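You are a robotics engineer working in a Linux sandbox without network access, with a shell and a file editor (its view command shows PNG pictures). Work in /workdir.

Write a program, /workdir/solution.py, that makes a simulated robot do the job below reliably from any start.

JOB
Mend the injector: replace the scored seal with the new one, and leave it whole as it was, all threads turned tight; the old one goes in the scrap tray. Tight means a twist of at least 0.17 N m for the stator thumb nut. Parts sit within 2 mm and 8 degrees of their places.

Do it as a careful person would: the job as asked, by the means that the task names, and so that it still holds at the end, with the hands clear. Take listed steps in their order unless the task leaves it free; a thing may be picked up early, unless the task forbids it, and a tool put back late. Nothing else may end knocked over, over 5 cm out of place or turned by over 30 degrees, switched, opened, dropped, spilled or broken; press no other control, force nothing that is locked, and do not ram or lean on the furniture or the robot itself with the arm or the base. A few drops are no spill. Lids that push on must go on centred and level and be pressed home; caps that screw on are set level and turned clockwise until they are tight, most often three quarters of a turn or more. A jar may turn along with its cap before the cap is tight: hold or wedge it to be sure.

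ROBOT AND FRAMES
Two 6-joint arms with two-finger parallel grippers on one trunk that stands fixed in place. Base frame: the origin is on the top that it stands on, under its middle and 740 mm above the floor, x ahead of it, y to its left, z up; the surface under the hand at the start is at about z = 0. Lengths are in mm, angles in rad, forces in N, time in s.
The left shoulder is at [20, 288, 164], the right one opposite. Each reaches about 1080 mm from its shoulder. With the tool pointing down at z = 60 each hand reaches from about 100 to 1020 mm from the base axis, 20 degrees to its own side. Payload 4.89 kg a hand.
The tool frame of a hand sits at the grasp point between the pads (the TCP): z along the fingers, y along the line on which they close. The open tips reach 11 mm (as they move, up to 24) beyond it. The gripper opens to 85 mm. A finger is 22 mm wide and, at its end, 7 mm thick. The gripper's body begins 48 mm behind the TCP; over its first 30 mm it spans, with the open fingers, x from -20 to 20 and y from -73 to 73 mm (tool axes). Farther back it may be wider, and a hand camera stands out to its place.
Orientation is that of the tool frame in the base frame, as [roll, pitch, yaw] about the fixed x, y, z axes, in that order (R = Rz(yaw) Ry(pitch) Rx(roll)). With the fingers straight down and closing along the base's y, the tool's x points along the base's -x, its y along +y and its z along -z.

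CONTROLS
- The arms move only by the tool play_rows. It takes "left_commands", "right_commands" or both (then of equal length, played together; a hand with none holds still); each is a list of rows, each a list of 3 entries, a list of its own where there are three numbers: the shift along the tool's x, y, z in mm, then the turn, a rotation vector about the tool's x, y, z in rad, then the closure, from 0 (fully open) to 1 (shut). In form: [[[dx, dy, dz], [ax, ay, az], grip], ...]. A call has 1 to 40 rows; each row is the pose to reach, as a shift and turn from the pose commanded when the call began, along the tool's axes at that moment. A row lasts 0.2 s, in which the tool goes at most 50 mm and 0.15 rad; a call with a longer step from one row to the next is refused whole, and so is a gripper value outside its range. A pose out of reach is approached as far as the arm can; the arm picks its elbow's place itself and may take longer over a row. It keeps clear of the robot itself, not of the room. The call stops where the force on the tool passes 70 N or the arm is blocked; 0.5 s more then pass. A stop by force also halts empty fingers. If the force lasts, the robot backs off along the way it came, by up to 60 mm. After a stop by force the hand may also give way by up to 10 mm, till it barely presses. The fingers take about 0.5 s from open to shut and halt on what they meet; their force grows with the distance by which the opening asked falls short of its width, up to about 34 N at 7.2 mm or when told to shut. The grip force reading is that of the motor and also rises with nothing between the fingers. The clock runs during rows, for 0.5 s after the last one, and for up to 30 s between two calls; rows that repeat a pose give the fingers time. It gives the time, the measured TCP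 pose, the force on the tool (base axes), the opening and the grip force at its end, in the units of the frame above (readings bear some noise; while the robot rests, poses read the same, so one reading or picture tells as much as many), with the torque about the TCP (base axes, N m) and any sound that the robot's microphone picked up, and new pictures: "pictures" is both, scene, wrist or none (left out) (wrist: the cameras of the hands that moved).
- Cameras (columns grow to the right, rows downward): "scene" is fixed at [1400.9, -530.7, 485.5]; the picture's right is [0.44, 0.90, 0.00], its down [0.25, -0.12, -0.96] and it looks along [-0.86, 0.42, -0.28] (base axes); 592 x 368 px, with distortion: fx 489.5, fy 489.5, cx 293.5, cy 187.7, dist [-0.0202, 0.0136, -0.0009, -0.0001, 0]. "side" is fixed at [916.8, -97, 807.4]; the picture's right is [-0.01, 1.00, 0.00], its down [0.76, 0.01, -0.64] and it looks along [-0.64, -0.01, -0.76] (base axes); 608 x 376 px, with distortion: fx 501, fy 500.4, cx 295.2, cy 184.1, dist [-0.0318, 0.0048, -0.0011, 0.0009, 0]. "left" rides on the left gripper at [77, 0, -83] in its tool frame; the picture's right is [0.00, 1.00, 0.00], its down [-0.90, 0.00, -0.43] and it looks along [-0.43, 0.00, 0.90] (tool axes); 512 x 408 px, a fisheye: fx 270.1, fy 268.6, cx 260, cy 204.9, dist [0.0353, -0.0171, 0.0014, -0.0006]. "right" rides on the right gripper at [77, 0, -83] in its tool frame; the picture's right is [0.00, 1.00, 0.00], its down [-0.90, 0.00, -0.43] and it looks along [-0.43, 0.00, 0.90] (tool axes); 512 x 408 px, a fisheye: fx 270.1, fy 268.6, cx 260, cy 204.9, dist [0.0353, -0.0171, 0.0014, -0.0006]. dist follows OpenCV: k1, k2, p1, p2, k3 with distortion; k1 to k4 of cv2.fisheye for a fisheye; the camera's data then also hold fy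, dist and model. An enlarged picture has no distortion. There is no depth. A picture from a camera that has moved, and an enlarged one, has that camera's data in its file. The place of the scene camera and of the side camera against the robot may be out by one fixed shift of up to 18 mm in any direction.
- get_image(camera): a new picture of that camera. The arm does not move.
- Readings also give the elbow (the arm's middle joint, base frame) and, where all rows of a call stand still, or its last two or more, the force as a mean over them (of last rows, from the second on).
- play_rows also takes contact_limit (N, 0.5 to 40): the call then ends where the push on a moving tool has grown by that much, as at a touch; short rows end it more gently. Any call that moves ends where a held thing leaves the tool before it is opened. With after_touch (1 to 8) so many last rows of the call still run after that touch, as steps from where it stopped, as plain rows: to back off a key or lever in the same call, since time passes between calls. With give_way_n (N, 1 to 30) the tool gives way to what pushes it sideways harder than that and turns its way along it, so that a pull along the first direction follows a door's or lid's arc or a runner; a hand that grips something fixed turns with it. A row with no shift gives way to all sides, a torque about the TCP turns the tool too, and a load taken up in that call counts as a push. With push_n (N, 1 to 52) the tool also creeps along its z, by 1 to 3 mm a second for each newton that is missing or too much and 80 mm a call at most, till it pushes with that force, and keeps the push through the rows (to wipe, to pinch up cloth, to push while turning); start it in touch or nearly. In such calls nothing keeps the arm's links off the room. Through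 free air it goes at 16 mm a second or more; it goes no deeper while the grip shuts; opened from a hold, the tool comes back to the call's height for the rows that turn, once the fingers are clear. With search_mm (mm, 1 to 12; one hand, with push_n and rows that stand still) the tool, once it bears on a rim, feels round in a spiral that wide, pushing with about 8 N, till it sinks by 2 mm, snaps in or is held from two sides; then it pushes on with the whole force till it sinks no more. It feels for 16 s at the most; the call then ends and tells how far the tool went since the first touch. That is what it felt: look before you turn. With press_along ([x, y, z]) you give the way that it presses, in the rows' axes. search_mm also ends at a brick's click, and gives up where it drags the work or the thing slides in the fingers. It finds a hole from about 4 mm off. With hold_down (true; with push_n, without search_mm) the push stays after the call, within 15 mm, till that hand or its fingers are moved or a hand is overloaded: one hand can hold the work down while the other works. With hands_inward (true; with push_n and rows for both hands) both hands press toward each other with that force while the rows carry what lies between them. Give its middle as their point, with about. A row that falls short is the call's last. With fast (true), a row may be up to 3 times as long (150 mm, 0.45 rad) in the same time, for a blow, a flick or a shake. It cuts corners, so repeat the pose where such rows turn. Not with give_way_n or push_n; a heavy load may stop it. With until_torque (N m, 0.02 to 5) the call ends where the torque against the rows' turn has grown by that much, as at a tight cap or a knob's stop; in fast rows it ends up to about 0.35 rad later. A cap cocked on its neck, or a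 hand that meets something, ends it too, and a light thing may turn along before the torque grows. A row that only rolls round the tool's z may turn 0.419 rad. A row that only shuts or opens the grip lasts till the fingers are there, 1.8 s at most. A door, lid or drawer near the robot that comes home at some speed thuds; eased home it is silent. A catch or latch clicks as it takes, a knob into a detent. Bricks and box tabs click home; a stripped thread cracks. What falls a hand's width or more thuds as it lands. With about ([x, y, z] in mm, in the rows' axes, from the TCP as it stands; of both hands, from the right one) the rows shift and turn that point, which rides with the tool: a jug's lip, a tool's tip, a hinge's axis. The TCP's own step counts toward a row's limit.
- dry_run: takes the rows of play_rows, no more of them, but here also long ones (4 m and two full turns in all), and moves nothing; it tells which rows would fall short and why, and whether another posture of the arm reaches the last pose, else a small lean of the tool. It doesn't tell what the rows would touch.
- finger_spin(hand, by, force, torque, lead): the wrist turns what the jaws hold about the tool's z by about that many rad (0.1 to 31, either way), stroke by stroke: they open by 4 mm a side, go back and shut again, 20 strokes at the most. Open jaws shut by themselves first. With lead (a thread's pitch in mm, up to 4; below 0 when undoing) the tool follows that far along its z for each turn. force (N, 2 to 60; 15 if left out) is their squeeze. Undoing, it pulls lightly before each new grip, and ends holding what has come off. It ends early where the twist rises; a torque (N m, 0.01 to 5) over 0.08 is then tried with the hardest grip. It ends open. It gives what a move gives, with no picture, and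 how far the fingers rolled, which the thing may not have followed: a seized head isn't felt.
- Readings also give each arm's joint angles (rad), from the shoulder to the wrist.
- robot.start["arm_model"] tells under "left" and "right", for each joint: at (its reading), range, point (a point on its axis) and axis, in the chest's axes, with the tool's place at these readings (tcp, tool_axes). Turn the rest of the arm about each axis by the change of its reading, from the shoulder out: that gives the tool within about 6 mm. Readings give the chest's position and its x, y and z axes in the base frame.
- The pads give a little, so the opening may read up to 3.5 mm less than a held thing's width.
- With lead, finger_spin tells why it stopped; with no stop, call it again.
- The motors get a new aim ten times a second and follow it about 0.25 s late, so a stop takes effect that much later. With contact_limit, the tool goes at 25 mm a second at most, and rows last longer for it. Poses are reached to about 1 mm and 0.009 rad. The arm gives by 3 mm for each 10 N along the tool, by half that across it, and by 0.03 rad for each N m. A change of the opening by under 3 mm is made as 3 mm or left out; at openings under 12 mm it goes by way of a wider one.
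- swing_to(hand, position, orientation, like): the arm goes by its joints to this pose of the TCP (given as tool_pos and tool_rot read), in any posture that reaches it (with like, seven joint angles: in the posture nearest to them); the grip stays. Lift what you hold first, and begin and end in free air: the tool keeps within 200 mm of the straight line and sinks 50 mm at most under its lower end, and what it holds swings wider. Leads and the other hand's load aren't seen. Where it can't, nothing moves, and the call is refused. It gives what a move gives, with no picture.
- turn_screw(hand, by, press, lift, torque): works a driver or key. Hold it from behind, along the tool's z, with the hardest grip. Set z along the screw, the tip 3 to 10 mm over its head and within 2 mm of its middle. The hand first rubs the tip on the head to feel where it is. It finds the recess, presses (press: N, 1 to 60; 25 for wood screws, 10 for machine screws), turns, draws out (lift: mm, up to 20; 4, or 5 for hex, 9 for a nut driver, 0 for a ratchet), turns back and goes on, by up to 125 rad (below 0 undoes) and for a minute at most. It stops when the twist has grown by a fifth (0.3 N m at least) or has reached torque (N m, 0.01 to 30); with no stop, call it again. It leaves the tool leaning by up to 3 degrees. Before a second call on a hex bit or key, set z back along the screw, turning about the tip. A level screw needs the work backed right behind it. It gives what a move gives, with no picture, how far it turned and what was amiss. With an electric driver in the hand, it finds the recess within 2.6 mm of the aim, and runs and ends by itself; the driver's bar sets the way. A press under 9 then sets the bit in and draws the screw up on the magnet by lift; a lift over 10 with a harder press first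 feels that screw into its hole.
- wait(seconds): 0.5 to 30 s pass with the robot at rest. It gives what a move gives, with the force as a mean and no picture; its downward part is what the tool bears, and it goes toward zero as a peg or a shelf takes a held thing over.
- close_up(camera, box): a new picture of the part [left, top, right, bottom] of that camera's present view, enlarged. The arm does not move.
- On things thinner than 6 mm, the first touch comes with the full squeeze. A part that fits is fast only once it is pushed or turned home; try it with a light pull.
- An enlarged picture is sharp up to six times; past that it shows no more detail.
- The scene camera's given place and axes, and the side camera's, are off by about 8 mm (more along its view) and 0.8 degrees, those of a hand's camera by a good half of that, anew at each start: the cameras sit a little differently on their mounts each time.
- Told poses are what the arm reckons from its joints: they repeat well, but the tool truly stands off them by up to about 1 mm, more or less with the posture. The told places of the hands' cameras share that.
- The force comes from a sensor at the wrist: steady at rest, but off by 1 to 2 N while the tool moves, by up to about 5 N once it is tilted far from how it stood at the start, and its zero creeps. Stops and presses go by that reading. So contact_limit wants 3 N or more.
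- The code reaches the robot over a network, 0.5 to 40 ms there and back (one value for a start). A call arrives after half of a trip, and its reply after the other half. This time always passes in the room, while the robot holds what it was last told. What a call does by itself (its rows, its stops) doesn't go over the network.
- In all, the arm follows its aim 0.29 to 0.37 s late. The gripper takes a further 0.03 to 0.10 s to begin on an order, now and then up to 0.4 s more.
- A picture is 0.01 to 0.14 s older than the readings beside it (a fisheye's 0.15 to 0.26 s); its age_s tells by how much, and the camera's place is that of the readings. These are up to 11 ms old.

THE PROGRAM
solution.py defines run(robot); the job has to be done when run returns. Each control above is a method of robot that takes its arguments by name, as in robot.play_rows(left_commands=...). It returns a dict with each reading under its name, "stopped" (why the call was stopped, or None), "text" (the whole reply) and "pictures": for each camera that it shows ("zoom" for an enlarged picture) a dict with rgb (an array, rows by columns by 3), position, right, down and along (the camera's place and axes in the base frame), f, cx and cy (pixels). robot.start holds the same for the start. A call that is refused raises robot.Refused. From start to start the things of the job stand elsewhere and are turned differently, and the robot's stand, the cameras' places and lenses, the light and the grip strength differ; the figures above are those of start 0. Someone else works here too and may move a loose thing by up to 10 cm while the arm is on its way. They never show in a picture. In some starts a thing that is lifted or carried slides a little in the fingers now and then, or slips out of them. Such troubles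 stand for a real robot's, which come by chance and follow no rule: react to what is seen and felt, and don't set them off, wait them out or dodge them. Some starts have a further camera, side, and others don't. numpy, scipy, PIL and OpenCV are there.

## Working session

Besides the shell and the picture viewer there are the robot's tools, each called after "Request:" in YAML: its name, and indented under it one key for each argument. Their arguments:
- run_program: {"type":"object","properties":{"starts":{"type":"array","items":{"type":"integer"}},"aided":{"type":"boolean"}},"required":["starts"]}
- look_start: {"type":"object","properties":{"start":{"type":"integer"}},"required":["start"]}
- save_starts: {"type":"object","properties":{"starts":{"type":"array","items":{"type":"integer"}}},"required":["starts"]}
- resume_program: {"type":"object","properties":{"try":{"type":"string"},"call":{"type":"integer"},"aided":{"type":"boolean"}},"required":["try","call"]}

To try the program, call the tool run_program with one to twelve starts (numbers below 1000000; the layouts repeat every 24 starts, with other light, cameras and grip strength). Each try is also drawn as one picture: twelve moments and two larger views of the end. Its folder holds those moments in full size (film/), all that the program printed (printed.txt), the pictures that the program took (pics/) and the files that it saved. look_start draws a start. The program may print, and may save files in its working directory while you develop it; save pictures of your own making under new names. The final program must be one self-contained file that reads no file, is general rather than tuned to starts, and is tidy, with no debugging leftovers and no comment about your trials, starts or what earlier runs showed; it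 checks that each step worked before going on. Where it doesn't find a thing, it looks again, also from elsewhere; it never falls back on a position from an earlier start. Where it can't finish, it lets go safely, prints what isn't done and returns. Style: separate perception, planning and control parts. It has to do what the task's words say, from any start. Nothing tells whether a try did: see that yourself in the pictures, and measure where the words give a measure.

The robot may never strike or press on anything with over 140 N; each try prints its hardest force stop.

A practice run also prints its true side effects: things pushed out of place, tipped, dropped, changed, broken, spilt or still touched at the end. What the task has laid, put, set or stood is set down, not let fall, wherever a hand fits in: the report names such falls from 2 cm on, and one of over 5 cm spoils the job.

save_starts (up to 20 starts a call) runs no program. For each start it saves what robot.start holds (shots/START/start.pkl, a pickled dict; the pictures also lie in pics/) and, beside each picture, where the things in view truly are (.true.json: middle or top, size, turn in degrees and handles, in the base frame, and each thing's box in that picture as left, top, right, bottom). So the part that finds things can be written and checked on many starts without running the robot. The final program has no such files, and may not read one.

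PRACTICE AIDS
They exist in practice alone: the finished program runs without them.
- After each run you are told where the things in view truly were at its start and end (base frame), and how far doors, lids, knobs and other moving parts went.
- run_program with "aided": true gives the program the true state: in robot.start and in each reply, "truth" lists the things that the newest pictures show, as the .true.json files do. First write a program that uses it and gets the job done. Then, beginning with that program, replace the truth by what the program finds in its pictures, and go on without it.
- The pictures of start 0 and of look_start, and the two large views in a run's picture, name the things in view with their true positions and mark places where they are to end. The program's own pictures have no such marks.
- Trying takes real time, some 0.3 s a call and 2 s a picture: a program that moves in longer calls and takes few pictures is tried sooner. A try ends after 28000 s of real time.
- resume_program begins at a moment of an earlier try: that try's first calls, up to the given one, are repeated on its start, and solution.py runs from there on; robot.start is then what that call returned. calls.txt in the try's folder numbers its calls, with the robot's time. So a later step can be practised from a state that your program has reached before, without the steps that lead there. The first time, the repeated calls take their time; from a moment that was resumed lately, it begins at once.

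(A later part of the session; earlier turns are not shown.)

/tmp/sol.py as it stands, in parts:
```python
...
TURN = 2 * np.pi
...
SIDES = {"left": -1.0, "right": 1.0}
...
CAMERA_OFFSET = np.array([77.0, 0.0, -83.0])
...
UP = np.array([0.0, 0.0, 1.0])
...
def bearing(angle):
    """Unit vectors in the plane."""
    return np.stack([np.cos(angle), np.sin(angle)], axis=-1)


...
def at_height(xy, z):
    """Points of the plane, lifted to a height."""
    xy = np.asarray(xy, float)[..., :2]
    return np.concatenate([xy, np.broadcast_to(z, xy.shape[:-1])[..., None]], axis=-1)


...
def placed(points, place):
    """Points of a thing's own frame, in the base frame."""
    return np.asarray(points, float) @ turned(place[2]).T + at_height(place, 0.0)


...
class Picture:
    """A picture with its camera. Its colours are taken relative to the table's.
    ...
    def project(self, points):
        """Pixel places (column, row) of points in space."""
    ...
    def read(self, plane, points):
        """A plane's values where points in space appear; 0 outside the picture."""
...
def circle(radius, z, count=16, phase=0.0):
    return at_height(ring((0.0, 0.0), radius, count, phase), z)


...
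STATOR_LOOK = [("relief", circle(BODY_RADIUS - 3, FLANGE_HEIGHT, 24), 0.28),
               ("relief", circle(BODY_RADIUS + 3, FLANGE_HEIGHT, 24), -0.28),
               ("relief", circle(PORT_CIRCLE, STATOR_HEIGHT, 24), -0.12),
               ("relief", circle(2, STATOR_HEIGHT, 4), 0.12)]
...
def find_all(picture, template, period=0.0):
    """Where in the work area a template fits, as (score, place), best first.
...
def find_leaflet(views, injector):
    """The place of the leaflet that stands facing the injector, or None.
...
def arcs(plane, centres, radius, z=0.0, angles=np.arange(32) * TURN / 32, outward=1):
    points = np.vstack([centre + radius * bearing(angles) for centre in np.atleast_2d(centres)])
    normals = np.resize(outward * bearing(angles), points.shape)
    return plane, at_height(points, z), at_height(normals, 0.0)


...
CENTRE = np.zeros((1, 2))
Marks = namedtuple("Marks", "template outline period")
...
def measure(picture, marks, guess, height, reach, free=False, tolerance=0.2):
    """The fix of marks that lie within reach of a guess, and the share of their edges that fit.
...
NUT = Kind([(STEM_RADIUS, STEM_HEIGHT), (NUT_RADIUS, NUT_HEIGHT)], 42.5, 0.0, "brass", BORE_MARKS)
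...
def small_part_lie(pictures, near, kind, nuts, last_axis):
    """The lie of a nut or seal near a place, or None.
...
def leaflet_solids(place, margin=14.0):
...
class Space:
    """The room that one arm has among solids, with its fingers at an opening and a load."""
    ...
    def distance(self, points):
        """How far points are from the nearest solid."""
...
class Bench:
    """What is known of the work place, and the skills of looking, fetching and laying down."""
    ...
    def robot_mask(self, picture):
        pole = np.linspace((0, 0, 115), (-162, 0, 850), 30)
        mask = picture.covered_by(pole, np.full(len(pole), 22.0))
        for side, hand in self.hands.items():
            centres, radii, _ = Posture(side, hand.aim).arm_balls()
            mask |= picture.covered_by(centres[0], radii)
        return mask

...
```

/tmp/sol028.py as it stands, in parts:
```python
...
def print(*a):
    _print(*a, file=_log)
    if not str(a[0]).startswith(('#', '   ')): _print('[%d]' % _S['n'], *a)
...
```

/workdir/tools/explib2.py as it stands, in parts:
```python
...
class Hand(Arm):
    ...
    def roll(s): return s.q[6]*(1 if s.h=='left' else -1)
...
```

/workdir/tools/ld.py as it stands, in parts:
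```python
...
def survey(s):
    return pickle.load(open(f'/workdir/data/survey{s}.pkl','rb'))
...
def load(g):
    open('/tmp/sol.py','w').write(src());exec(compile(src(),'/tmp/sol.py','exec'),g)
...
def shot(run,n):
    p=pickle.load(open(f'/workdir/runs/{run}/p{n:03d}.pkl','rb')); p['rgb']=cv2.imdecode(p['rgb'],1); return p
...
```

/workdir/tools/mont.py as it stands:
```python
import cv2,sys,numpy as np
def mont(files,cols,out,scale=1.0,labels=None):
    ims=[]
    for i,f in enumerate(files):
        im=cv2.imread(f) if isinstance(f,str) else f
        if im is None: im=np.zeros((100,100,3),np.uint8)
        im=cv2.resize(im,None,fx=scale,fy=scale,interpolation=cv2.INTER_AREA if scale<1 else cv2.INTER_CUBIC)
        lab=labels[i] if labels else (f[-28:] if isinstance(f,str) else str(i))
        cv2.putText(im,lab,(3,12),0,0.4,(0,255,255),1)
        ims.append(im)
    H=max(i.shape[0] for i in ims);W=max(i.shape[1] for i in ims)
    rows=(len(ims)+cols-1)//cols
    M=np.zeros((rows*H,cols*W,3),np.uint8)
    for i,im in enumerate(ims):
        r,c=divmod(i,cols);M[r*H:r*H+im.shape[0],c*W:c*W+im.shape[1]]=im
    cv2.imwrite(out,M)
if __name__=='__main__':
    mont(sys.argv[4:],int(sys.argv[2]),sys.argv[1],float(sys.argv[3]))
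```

View /workdir/runs/042_start131/film.png

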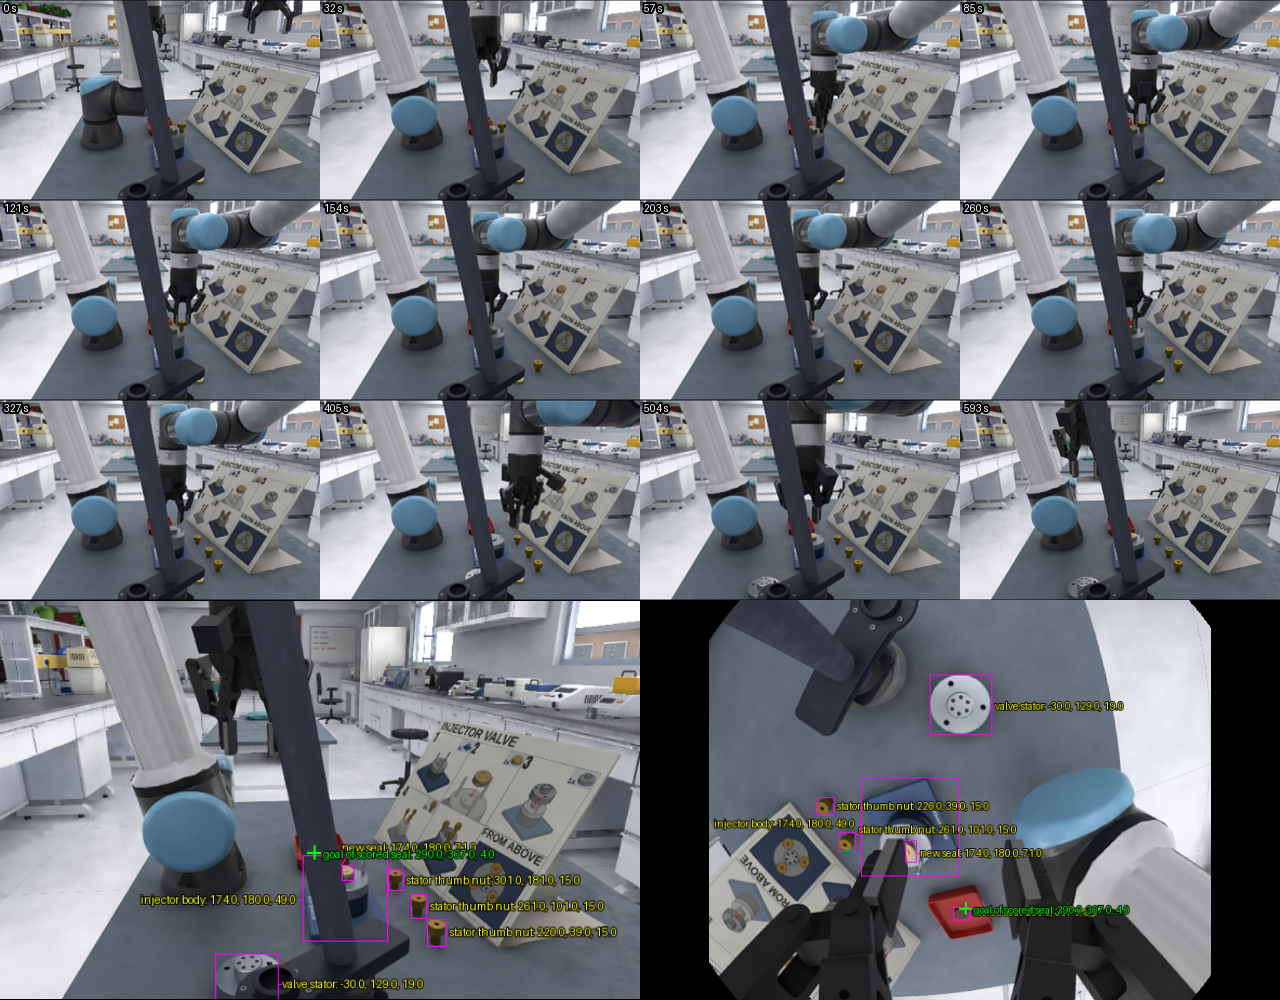

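View /workdir/runs/042_start128/film.png

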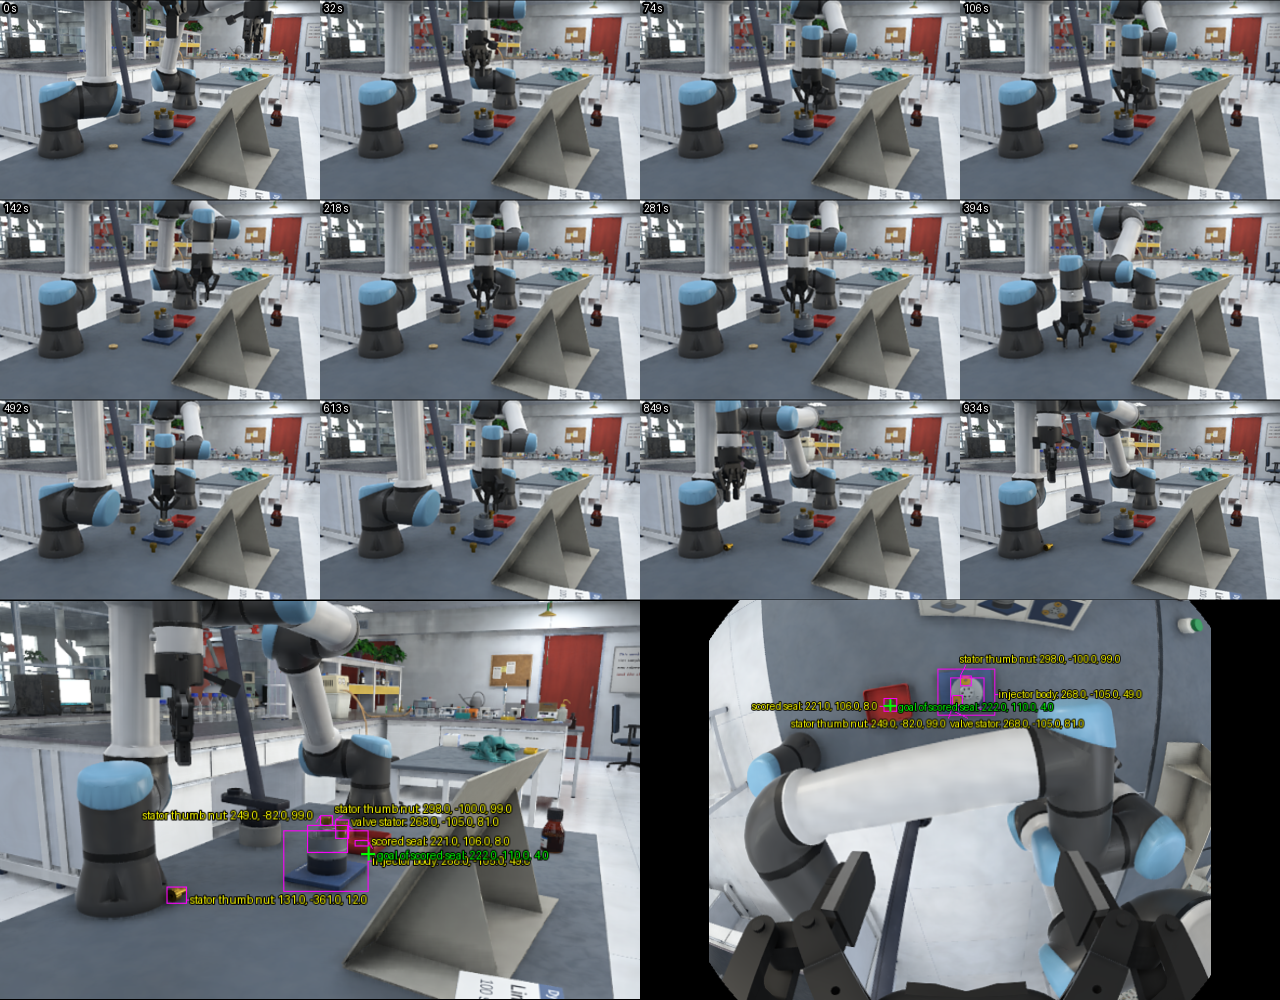

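```bash
cd /workdir
cat > tools/keep.py <<'E'
"pictures of non-dev runs kept in data/keep/pN"
import sys;sys.path.insert(0,'/workdir/tools')
from ld import *
def kshot(s,name):
    f=glob.glob(f'/workdir/data/keep/p{s}/{name:03d}_*.png')[0];d=json.load(open(f[:-4]+'.json'))
    d={k:(np.array(v) if k in('position','right','down','along') else v) for k,v in d.items()};d['rgb']=cv2.imread(f)[...,::-1].copy();return d
def knames(s,pat): return sorted(int(os.path.basename(f).split('_')[0]) for f in glob.glob(f'/workdir/data/keep/p{s}/*_{pat}.png'))
_C={}
def kcal(g,s,side,inj):
    if s not in _C:
        table=g['Picture'](kshot(s,knames(s,side)[1])).table;S=[]
        for n in knames(s,'zoom')[1:5]:
            p=g['Picture'](kshot(s,n),np.zeros(6),table);S.append((p,g['measure'](p,g['INJECTOR_MARKS'],np.array([*inj[:2],np.radians(inj[2])]),0.,24,free=True)[0]))
        _C[s]=g['calibrate'](S,g['INJECTOR_MARKS'],0.)[0],table
    return _C[s]
K={128:('left',(268,-105,-80)),131:('right',(174,180,-124)),132:('right',(189,170,-127)),137:('left',(245,-137,-58))}
def kpic(g,s,n): return g['Picture'](kshot(s,n),*kcal(g,s,*K[s]))
E
cd data/keep; python3 /workdir/tools/mont.py /tmp/m1.png 5 0.5 p128/{418,422,426,429,445,452,456,460}_zoom.png p131/{157,165,173,245,278}_zoom.png
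cd /workdir; cat > /tmp/t.py <<'E'
import sys;sys.path.insert(0,'/workdir/tools')
from keep import *;load(globals())
print(small_part_lie([kpic(globals(),128,n) for n in (452,456,460)],np.array([131,-361,0.]),NUT,[],UP))
for n in (157,165,173,245):
    p=kpic(globals(),131,n);print(n,p.position)
for n in (418,422,445):
    p=kpic(globals(),128,n);print(n,p.position)
E
python3 /tmp/t.py
```

```text
None
157 [245.7  -40.4  252.01]
165 [ 99.02 158.71 251.22]
173 [193.   198.21 252.  ]
245 [ 54.62  73.26 252.63]
418 [ 366.79 -141.97  293.09]
422 [203.62 -61.79 293.28]
445 [ 149.53 -236.09  293.49]
```

View /tmp/m1.png

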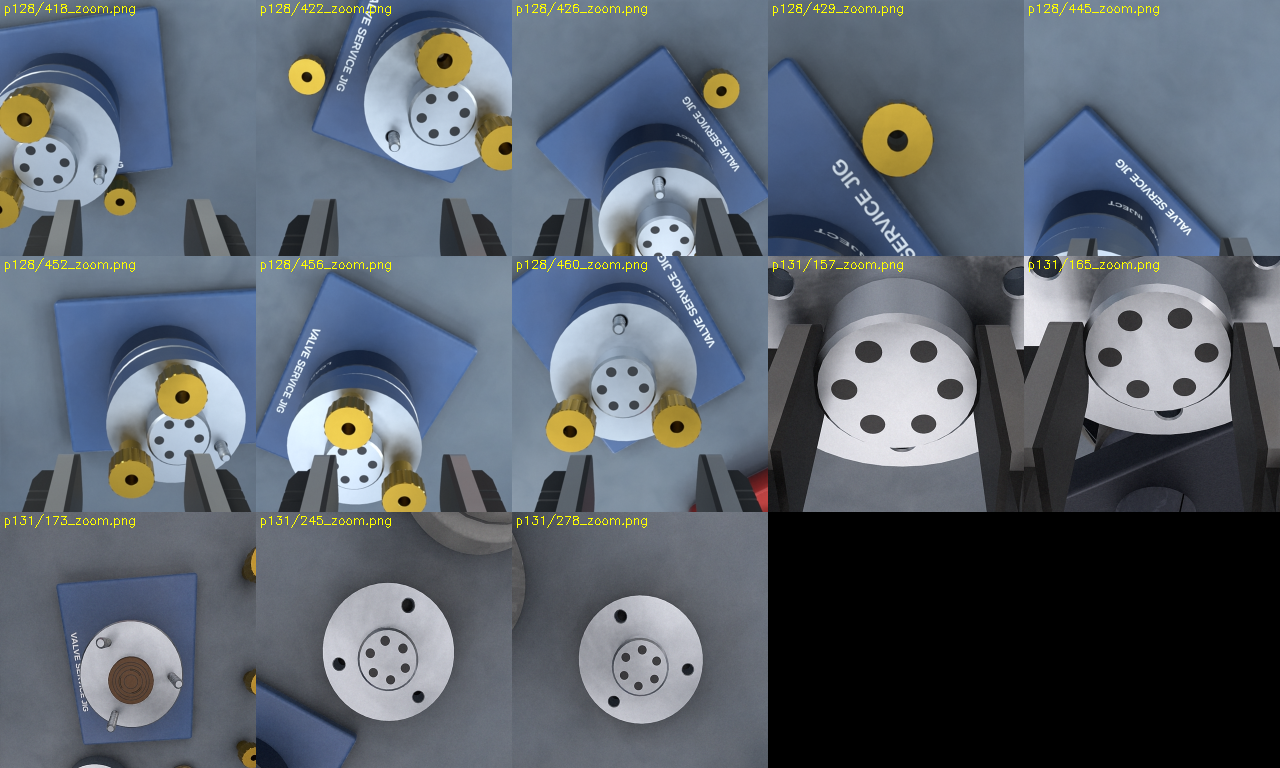

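```bash
cd /workdir/data/keep; python3 /workdir/tools/mont.py /tmp/m1.png 3 0.85 p128/{463,467,470}_zoom.png p137/{189,194,198}_zoom.png
cd /workdir; cat > /tmp/t.py <<'E'
import sys;sys.path.insert(0,'/workdir/tools')
from keep import *;load(globals());g=globals()
print(small_part_lie([kpic(g,128,n) for n in (463,467,470)],np.array([131,-361,0.]),NUT,[],UP))
for n in (189,194,198):
    p=kpic(g,137,n)
    r=np.arange(0,45,.5);a=np.arange(90)*TURN/90
    v=np.array([p.read('light',at_height(np.array([219,88])+q*bearing(a),38.)) for q in r])
    for name,R0,out in(('rim',38.4,-1),('recess',20,1)):
        M=Marks([("relief",circle(36,0,24),1.),("light",circle(35,0,24),3.),("light",circle(42,0,24),-3.)],[arcs("light",CENTRE,R0,outward=out)],0.)
        print(n,name,measure(p,M,np.array([219,88,0.]),38.,12,free=True),measure(p,M,np.array([219,88,0.]),38.,12))
for s,side,xy in((137,'left',(219,88)),(132,'right',(308,-49))):
  for n in knames(s,side)[2:20]:
    p=kpic(g,s,n);h=find_all(p,STATOR_LOOK)
    print(s,n,[(round(f,2),(q[:2]-xy).round()) for f,q in h if np.linalg.norm(q[:2]-xy)<30][:1],'others',[(round(f,2),q[:2].round()) for f,q in h if np.linalg.norm(q[:2]-xy)>30][:2])
E
python3 /tmp/t.py | sed 's/np.float..//g;s/array//g'
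```

```text
None
189 rim (([218.99,  85.49,   0.  ,  42.73,  -0.  ,  -0.  ]), (1.0)) (([218.64,  87.06,   0.  ,  38.  ,   0.  ,   0.  ]), (0.3125))
189 recess (([219.87,  89.61,   0.  ,  32.33,   0.  ,  -0.01]), (0.96875)) (([219.9 ,  87.28,   0.  ,  38.  ,   0.  ,   0.  ]), (0.3125))
194 rim (([217.15,  89.22,   0.  ,  42.71,   0.  ,   0.01]), (1.0)) (([217.97,  87.72,   0.  ,  38.  ,   0.  ,   0.  ]), (0.40625))
194 recess (([221.99,  85.8 ,   0.  ,  26.68,   0.09,  -0.03]), (0.6875)) (([218.68,  88.54,   0.  ,  38.  ,   0.  ,   0.  ]), (0.1875))
198 rim (([221.26,  89.05,   0.  ,  42.45,   0.  ,   0.  ]), (1.0)) (([220.31,  88.09,   0.  ,  38.  ,   0.  ,   0.  ]), (0.3125))
198 recess (([216.58,  87.84,   0.  ,  28.33,   0.11,  -0.02]), (0.71875)) (([219.38,  87.98,   0.  ,  38.  ,   0.  ,   0.  ]), (0.34375))
137 185 [((0.49), ([-3., -2.]))] others [((0.35), ([447.,  55.])), ((0.32), ([ 250., -160.]))]
137 202 [((0.52), ([-5.,  2.]))] others [((0.38), ([ 236., -162.])), ((0.3), ([518., -37.]))]
137 207 [((0.5), ([-2.,  2.]))] others [((0.34), ([654., 187.])), ((0.33), ([482., -20.]))]
137 210 [] others [((0.33), ([730.,  78.])), ((0.32), ([772.,  -6.]))]
137 214 [((0.42), ([-6.,  3.]))] others [((0.43), ([ 222., -150.])), ((0.37), ([ 583., -188.]))]
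137 230 [((0.39), ([-2.,  0.]))] others [((0.35), ([642., 350.])), ((0.34), ([790., -21.]))]
137 233 [((0.51), ([-2., -8.]))] others [((0.37), ([16., 16.])), ((0.3), ([627.,  36.]))]
137 237 [((0.42), ([-3., -2.]))] others [((0.36), ([-38., -28.])), ((0.32), ([238., -74.]))]
137 243 [((0.54), ([-2., -4.]))] others [((0.32), ([19., 18.])), ((0.28), ([290., 489.]))]
137 247 [((0.53), ([4., 2.]))] others [((0.39), ([ 254., -151.])), ((0.38), ([ 254., -151.]))]
137 251 [((0.43), ([4., 2.]))] others [((0.31), ([-138.,    6.])), ((0.31), ([ 254., -154.]))]
137 256 [((0.58), ([6., 2.]))] others [((0.37), ([ 261., -151.])), ((0.32), ([ 576., -176.]))]
137 261 [((0.25), ([-4.,  3.]))] others [((0.32), ([ 243., -146.])), ((0.28), ([419., 123.]))]
137 264 [((0.4), ([-4.,  6.]))] others [((0.36), ([ 239., -138.])), ((0.36), ([ 239., -138.]))]
137 269 [((0.48), ([-0.,  4.]))] others [((0.34), ([ 244., -138.])), ((0.3), ([422., 120.]))]
137 273 [((0.51), ([-2.,  2.]))] others [((0.35), ([ 251., -157.])), ((0.33), ([598., -72.]))]
137 278 [((0.54), ([-3.,  6.]))] others [((0.35), ([ 241., -144.])), ((0.31), ([22., -5.]))]
137 283 [((0.6), ([1., 4.]))] others [((0.37), ([ 248., -142.])), ((0.31), ([120., 347.]))]
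132 175 [((0.29), ([ 0., 27.]))] others [((0.5), ([178., -57.])), ((0.34), ([154., 326.]))]
132 185 [] others [((0.37), ([177., 158.])), ((0.37), ([177., 158.]))]
132 265 [((0.57), ([ 6., -4.]))] others [((0.4), ([446., -65.])), ((0.3), ([587., 333.]))]
132 269 [((0.42), ([ 1., -4.]))] others [((0.33), ([14., 14.])), ((0.32), ([-137.,  -36.]))]
132 275 [((0.51), ([ 2., -6.]))] others [((0.32), ([-199.,  -70.])), ((0.31), ([-108.,  474.]))]
132 279 [((0.44), ([-1., -3.]))] others [((0.4), ([423., -63.])), ((0.39), ([424., -63.]))]
132 283 [((0.49), ([-2., -4.]))] others [((0.33), ([494.,  72.])), ((0.32), ([494.,  72.]))]
132 289 [((0.52), ([-3., -5.]))] others [((0.35), ([324., 332.])), ((0.33), ([ 92., 388.]))]
132 293 [((0.35), ([  4., -15.]))] others [((0.37), ([18., 20.])), ((0.37), ([18., 20.]))]
132 296 [((0.32), ([  2., -15.]))] others [((0.35), ([395., -89.])), ((0.31), ([16., 22.]))]
132 299 [((0.33), ([  4., -15.]))] others [((0.41), ([17., 20.])), ((0.32), ([549., 252.]))]
132 315 [((0.26), ([-4., -0.]))] others [((0.36), ([-19., 376.])), ((0.34), ([448., -64.]))]
132 319 [((0.25), ([2., 2.]))] others [((0.35), ([-90., -33.])), ((0.32), ([-9., 14.]))]
132 325 [] others [((0.34), ([-12., -14.])), ((0.32), ([194., 173.]))]
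132 329 [((0.46), ([6., 2.]))] others [((0.41), ([-133.,   38.])), ((0.34), ([346., 336.]))]
132 348 [((0.49), ([ 7., -1.]))] others [((0.51), ([446., -60.])), ((0.33), ([ 575., -396.]))]
132 354 [((0.46), ([4., 1.]))] others [((0.32), ([190., 184.])), ((0.31), ([-64., 100.]))]
132 358 [((0.52), ([ 4., -0.]))] others [((0.3), ([545., 226.])), ((0.3), ([342., 252.]))]
```

View /tmp/m1.png

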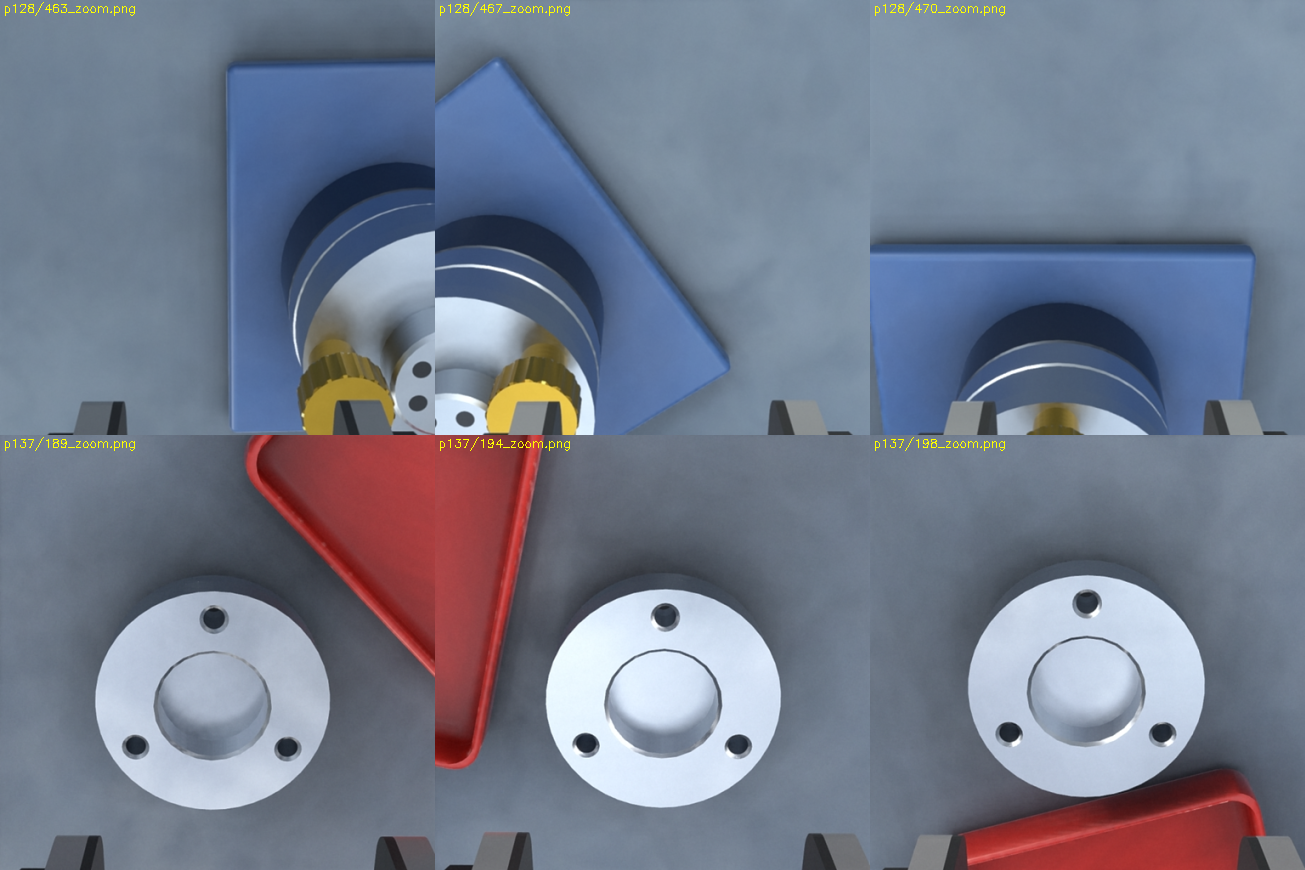

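```bash
cd /workdir/data/keep; python3 /workdir/tools/mont.py /tmp/m1.png 3 0.85 p128/{476,479,482}_zoom.png p132/006_left.png p132/007_right.png p132/265_right.png
cd /workdir; cat > /tmp/t.py <<'E'
import sys;sys.path.insert(0,'/workdir/tools')
from keep import *;load(globals());g=globals()
print(small_part_lie([kpic(g,128,n) for n in (476,479,482)],np.array([131,-361,0.]),NUT,[],UP))
P=[Picture(kshot(132,n)) for n in (6,7)]
leaf=find_leaflet([(p,np.zeros(p.shot['rgb'].shape[:2],bool)) for p in P],np.array([189,170,0.]));print(leaf,np.degrees(leaf[2]))
p=kpic(g,132,265)
for L in (leaf,np.array([521,53,np.radians(-108)])):
  sheet=Space('right',leaflet_solids(L,0.)[:1])
  print(np.min(sheet.distance(np.linspace(p.position,[308,-49,22],200))))
E
python3 /tmp/t.py | sed 's/np.float..//g;s/array//g'; sed -n 195,236p runs/042_start132/calls.txt | tr '\n' ';'
```

```text
Lie(centre=([ 131.5 , -370.19,   12.  ]), angle=(0.0), axis=([ 0.09, -1.  ,  0.  ]))
[466.    82.     4.11] 235.3557327383718
0.2167015743064483
78.21316219336825
195 445.5 s close_up;196 445.7 s dry_run;197 448.2 s play_rows;198 448.2 s close_up;199 448.5 s dry_run;200 450.0 s play_rows;201 451.9 s play_rows;202 453.6 s play_rows;203 454.7 s play_rows;204 456.5 s play_rows;205 456.6 s dry_run;206 458.2 s play_rows;207 459.5 s play_rows;208 460.6 s play_rows;209 461.5 s play_rows;210 461.6 s dry_run;211 463.4 s play_rows;212 463.5 s close_up;213 463.7 s dry_run;214 467.8 s play_rows;215 467.9 s close_up;216 472.1 s dry_run;217 476.3 s play_rows;218 477.4 s play_rows;219 477.5 s close_up;220 482.1 s dry_run;221 486.4 s play_rows;222 487.5 s play_rows;223 487.5 s close_up;224 492.1 s dry_run;225 496.4 s play_rows;226 497.5 s play_rows;227 497.5 s get_image;228 498.1 s dry_run;229 502.4 s play_rows;230 503.5 s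 play_rows;231 503.5 s get_image;232 504.1 s dry_run;233 508.2 s play_rows;234 512.1 s play_rows;235 513.6 s play_rows;236 513.6 s get_image;
```

View /tmp/m1.png

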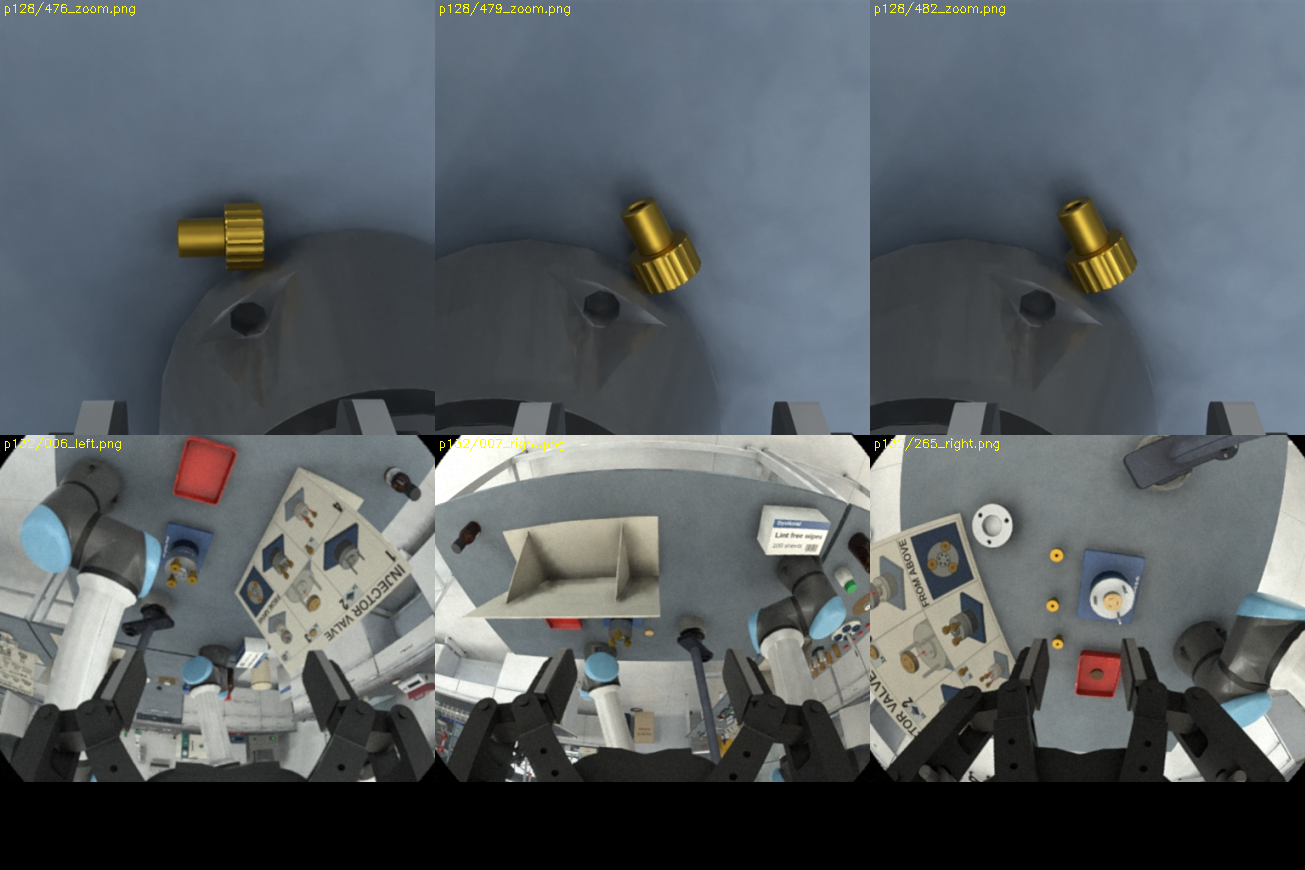

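```bash
cd /workdir; cat > tools/surveys2.py <<'E'
import sys;sys.path.insert(0,'/workdir/tools')
from keep import *
D=pickle.load(open('/workdir/data/surveys2.pkl','rb')) if os.path.exists('/workdir/data/surveys2.pkl') else {}
def rd(f):
    d=json.load(open(f[:-4]+'.json'));d={k:(np.array(v) if k in('position','right','down','along') else v) for k,v in d.items()}
    d['rgb']=cv2.imencode('.png',cv2.imread(f)[...,::-1])[1];d['name']=os.path.basename(f)[:-4];return d
for r in sorted(glob.glob('/workdir/runs/0[3-9]*')):
    s=int(r.split('start')[1])
    F=sorted((f for f in glob.glob(r+'/pics/*.png') if not os.path.basename(f).startswith('000')),key=lambda f:int(os.path.basename(f).split('_')[0]))
    if s<48 or s in D or len(F)<12: continue
    k=['zoom' in f for f in F].index(True)
    D[s]=dict(survey=[rd(f) for f in F[:k]],cal=[rd(f) for f in F[k:k+5]],wide=[rd(f) for f in F[k+5:] if 'zoom' not in f][:6])
pickle.dump(D,open('/workdir/data/surveys2.pkl','wb'));print(sorted(D))
E
python3 tools/surveys2.py; cat > tools/t_leaf.py <<'E'
import sys;sys.path.insert(0,'/workdir/tools')
from ld import *;load(globals())
D=pickle.load(open('/workdir/data/surveys2.pkl','rb'))
pl=lambda t:np.array([*t.get('centre',t.get('top'))[:2],np.radians(t['yaw'])])
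dec=lambda d:dict(d,rgb=cv2.imdecode(d['rgb'],1))
def pose_from(d):
    y=d['right'];z=0.9*d['along']-0.434*d['down'];z/=np.linalg.norm(z);x=np.cross(y,z);A=np.stack([x,y,z],1)
    return np.r_[d['position']-A@CAMERA_OFFSET,np.arctan2(A[0,1],-A[1,1]),np.arctan2(-A[2,0],-A[2,2])]
TR={}
def truth(s):
    if s%24 not in TR: TR[s%24]=survey(24+s%24)[1]
    return TR[s%24]
def views_of(s):
    S=[dec(d) for d in D[s]['survey']] if s>=48 else [survey(s)[0][k] for k in SIDES];V=[]
    for i in range(0,len(S),2):
        B=type('B',(),{})();B.hands={side:type('H',(),{'aim':pose_from(d)}) for side,d in zip(SIDES,S[i:i+2])}
        for d in S[i:i+2]: p=Picture(d);V.append((p,Bench.robot_mask(B,p)))
    return V
def err(a,b):
    c=np.array([(-210,-96,0),(210,-96,0),(210,96,0),(-210,96,0)]);return np.linalg.norm(placed(c,a)-placed(c,b),axis=1).max()
if __name__=='__main__':
  for s in sorted(D):
    t=truth(s);L=find_leaflet(views_of(s),pl(t['valve stator']))
    print(s,s%24,None if L is None else round(err(L,pl(t['leaflet']))),end=' | ',flush=True)
E
python3 tools/t_leaf.py
```

```text
[79, 81, 82, 83, 84, 85, 86, 87, 88, 89, 90, 91, 92, 93, 94, 95, 96, 97, 98, 99, 100, 101, 102, 103, 104, 105, 106, 107, 108, 109, 110, 111, 112, 113, 114, 115, 116, 117, 118, 119, 120, 121, 122, 123, 124, 125, 126, 127, 128, 129, 130, 131, 132, 133, 134, 135, 136, 137]
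79 7 9 | 81 9 8 | 82 10 1380 | 83 11 3 | Traceback (most recent call last):
  File "/workdir/tools/t_leaf.py", line 24, in <module>
    print(s,s%24,None if L is None else round(err(L,pl(t['leaflet']))),end=' | ',flush=True)
                                                       ~^^^^^^^^^^^
KeyError: 'leaflet'
```

```bash
cd /workdir; python3 -c "
import pickle,numpy as np
L=pickle.load(open('data/leaflets.pkl','rb'));print(type(L));print({k:np.round(v,2).tolist() for k,v in L.items()} if isinstance(L,dict) else L)"
```

```text
<class 'dict'>
{24: [239.0, -280.0, 2.27], 25: [-172.0, 30.0, 1.72], 26: [398.0, -216.0, 4.84], 27: [502.0, 42.0, 5.52], 28: [-203.0, 226.0, 1.63], 29: [148.0, -247.0, 2.21], 30: [-128.0, -163.0, 2.12], 31: [274.0, 348.0, 0.75], 32: [581.0, -174.0, 4.74], 33: [425.0, 115.0, 4.26], 34: [-186.0, 17.0, 1.69], 35: [447.0, 123.0, 4.29], 36: [468.0, 73.0, 4.13], 37: [-147.0, 110.0, 1.05], 38: [547.0, -273.0, 4.57], 39: [-189.0, -40.0, 1.38], 40: [-172.0, 141.0, 1.51], 41: [548.0, -20.0, 5.1], 42: [-177.0, 40.0, 1.49], 43: [448.0, 87.0, 3.87], 44: [623.0, 16.0, 4.75], 45: [548.0, -221.0, 4.57], 46: [-212.0, -55.0, 1.65], 47: [406.0, -62.0, 5.19]}
```

```bash
cd /workdir; cat > /tmp/t.py <<'E'
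import sys;sys.path.insert(0,'/workdir/tools')
from t_leaf import *
from keep import *;g=globals()
E=pickle.load(open('data/leaflets.pkl','rb'));T={}
for s in range(24):
    c=[pl(t) for f in glob.glob(f'shots/{s}/pics/*.true.json') for t in json.load(open(f)) if t['name']=='leaflet']
    t=truth(s);c+=[pl(t['leaflet'])] if 'leaflet' in t else []
    c=[q for q in c if np.linalg.norm(q[:2]-E[s+24][:2])<150]
    print(s,c[0] if c else None,round(err(c[0],E[s+24])) if c else '')
    if c:T[s]=c[0]
ims=[]
for p in (Picture(kshot(132,6)),Picture(kshot(132,7)),kpic(g,132,265)):
    im=cv2.resize(bgr(p),None,fx=1,fy=1)
    for L,col in (([521,53,np.radians(-108)],(0,255,0)),([466,82,4.11],(0,0,255))):
        for face in ([(-210,-96,0),(210,-96,0),(210,55,265),(-210,55,265)],[(-210,-96,0),(210,-96,0),(210,96,0),(-210,96,0)]):
            face=np.array(face);f=np.vstack(np.linspace(face,np.roll(face,-1,0),12,endpoint=False,axis=1))
            cv2.polylines(im,[p.project(placed(f,L)).astype(np.int32)],True,col,1)
    v=np.dstack([p.planes['table'],p.planes['grey'],p.planes['cream']])*255
    ims.append(np.vstack([im,v.astype(np.uint8)]))
cv2.imwrite('/tmp/m1.png',np.hstack(ims))
E
python3 /tmp/t.py
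```

```text
Traceback (most recent call last):
  File "/tmp/t.py", line 6, in <module>
    c=[pl(t) for f in glob.glob(f'shots/{s}/pics/*.true.json') for t in json.load(open(f)) if t['name']=='leaflet']
                                                                                              ~^^^^^^^^
TypeError: string indices must be integers, not 'str'
```

View /tmp/m1.png

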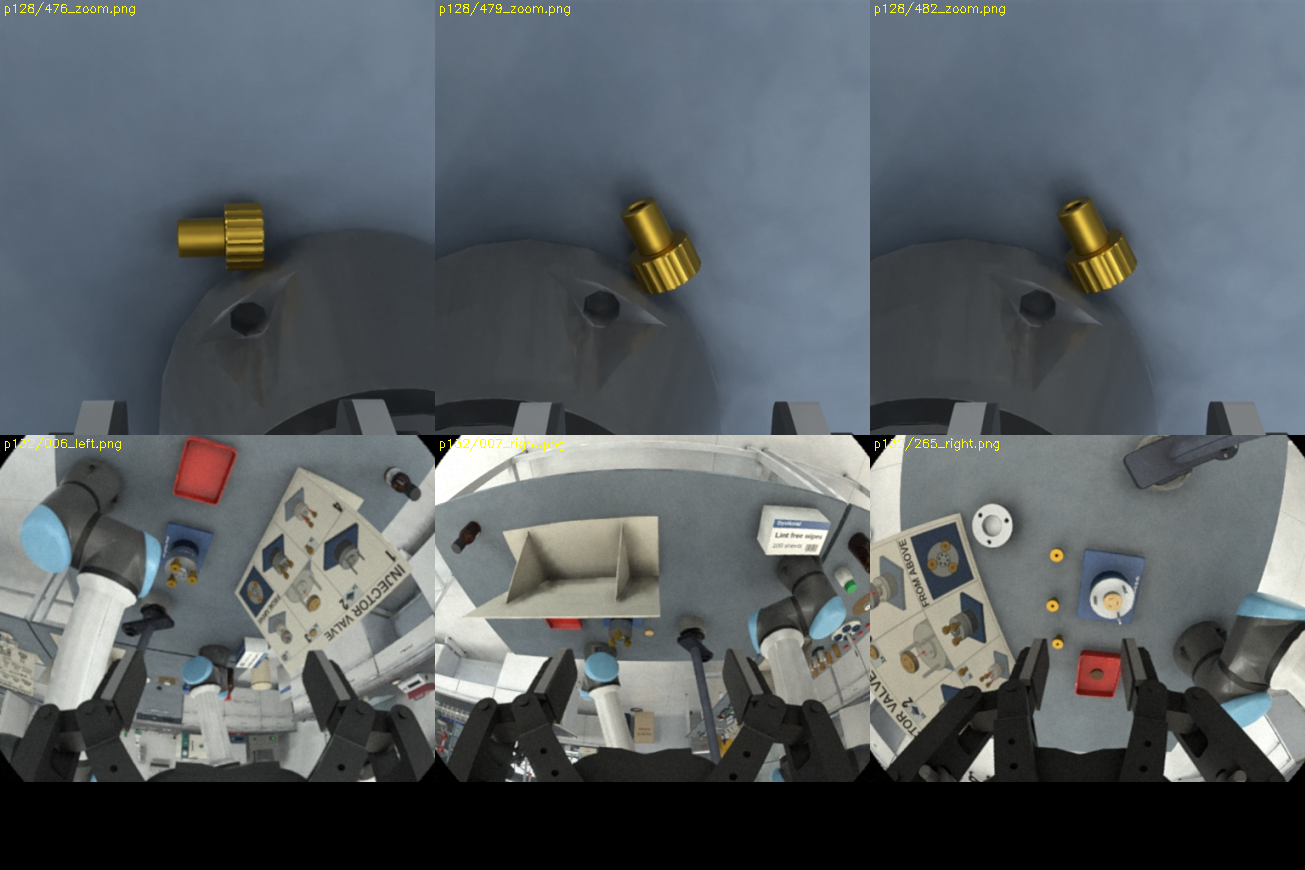

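```bash
cd /workdir; sed -i "s/for t in json.load(open(f)) if/for t in json.load(open(f))['things'] if/" /tmp/t.py; python3 /tmp/t.py | tr '\n' ';'
```

```text
0 [ 242.   -275.      2.29] 11;1 None ;2 [ 397.   -215.     -1.45] 3;3 [506.    39.    -0.75] 8;4 None ;5 [ 151.   -244.      2.22] 6;6 None ;7 [279.   345.     0.73] 9;8 [ 576.   -173.     -1.55] 6;9 [419.   103.    -2.02] 14;10 None ;11 [443.   125.    -1.99] 4;12 None ;13 None ;14 [ 548.   -273.     -1.71] 1;15 None ;16 None ;17 [551.   -17.    -1.19] 6;18 None ;19 [445.    89.    -2.39] 9;20 [617.     7.    -1.54] 11;21 [ 547.   -219.     -1.73] 4;22 None ;23 [409.  -58.   -1.1] 6;
```

View /tmp/m1.png

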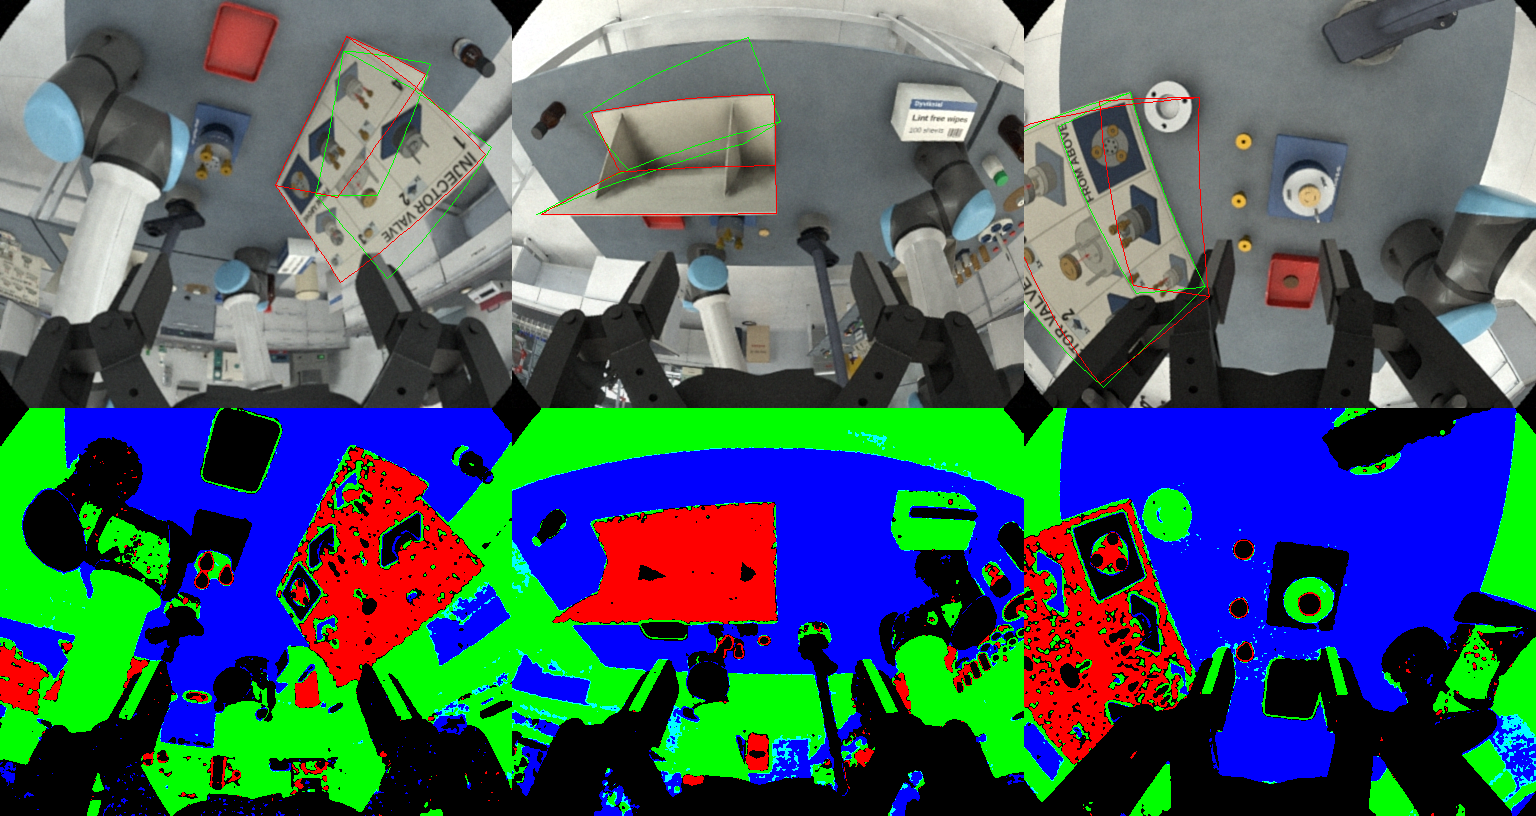

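```bash
cd /workdir; cat > /tmp/t.py <<'E'
import sys;sys.path.insert(0,'/workdir/tools')
from keep import *;load(globals());g=globals()
ims=[]
for n in (175,185,234):
    p=kpic(g,132,n);im=bgr(p)
    for L,col in (([521,53,np.radians(-108)],(0,255,0)),([466,82,4.11],(0,0,255))):
        for face in ([(-210,-96,0),(210,-96,0),(210,55,265),(-210,55,265)],):
            face=np.array(face);f=np.vstack(np.linspace(face,np.roll(face,-1,0),12,endpoint=False,axis=1))
            f=np.roll(f,5,0)[:23]
            cv2.polylines(im,[p.project(placed(f,L)).astype(np.int32)],False,col,1)
    ims.append(im)
cv2.imwrite('/tmp/m1.png',np.hstack(ims))
E
python3 /tmp/t.py
```

```text
Traceback (most recent call last):
  File "/tmp/t.py", line 12, in <module>
    cv2.imwrite('/tmp/m1.png',np.hstack(ims))
                              ~~~~~~~~~^^^^^
ValueError: all the input array dimensions except for the concatenation axis must match exactly, but along dimension 0, the array at index 0 has size 408 and the array at index 2 has size 512
```

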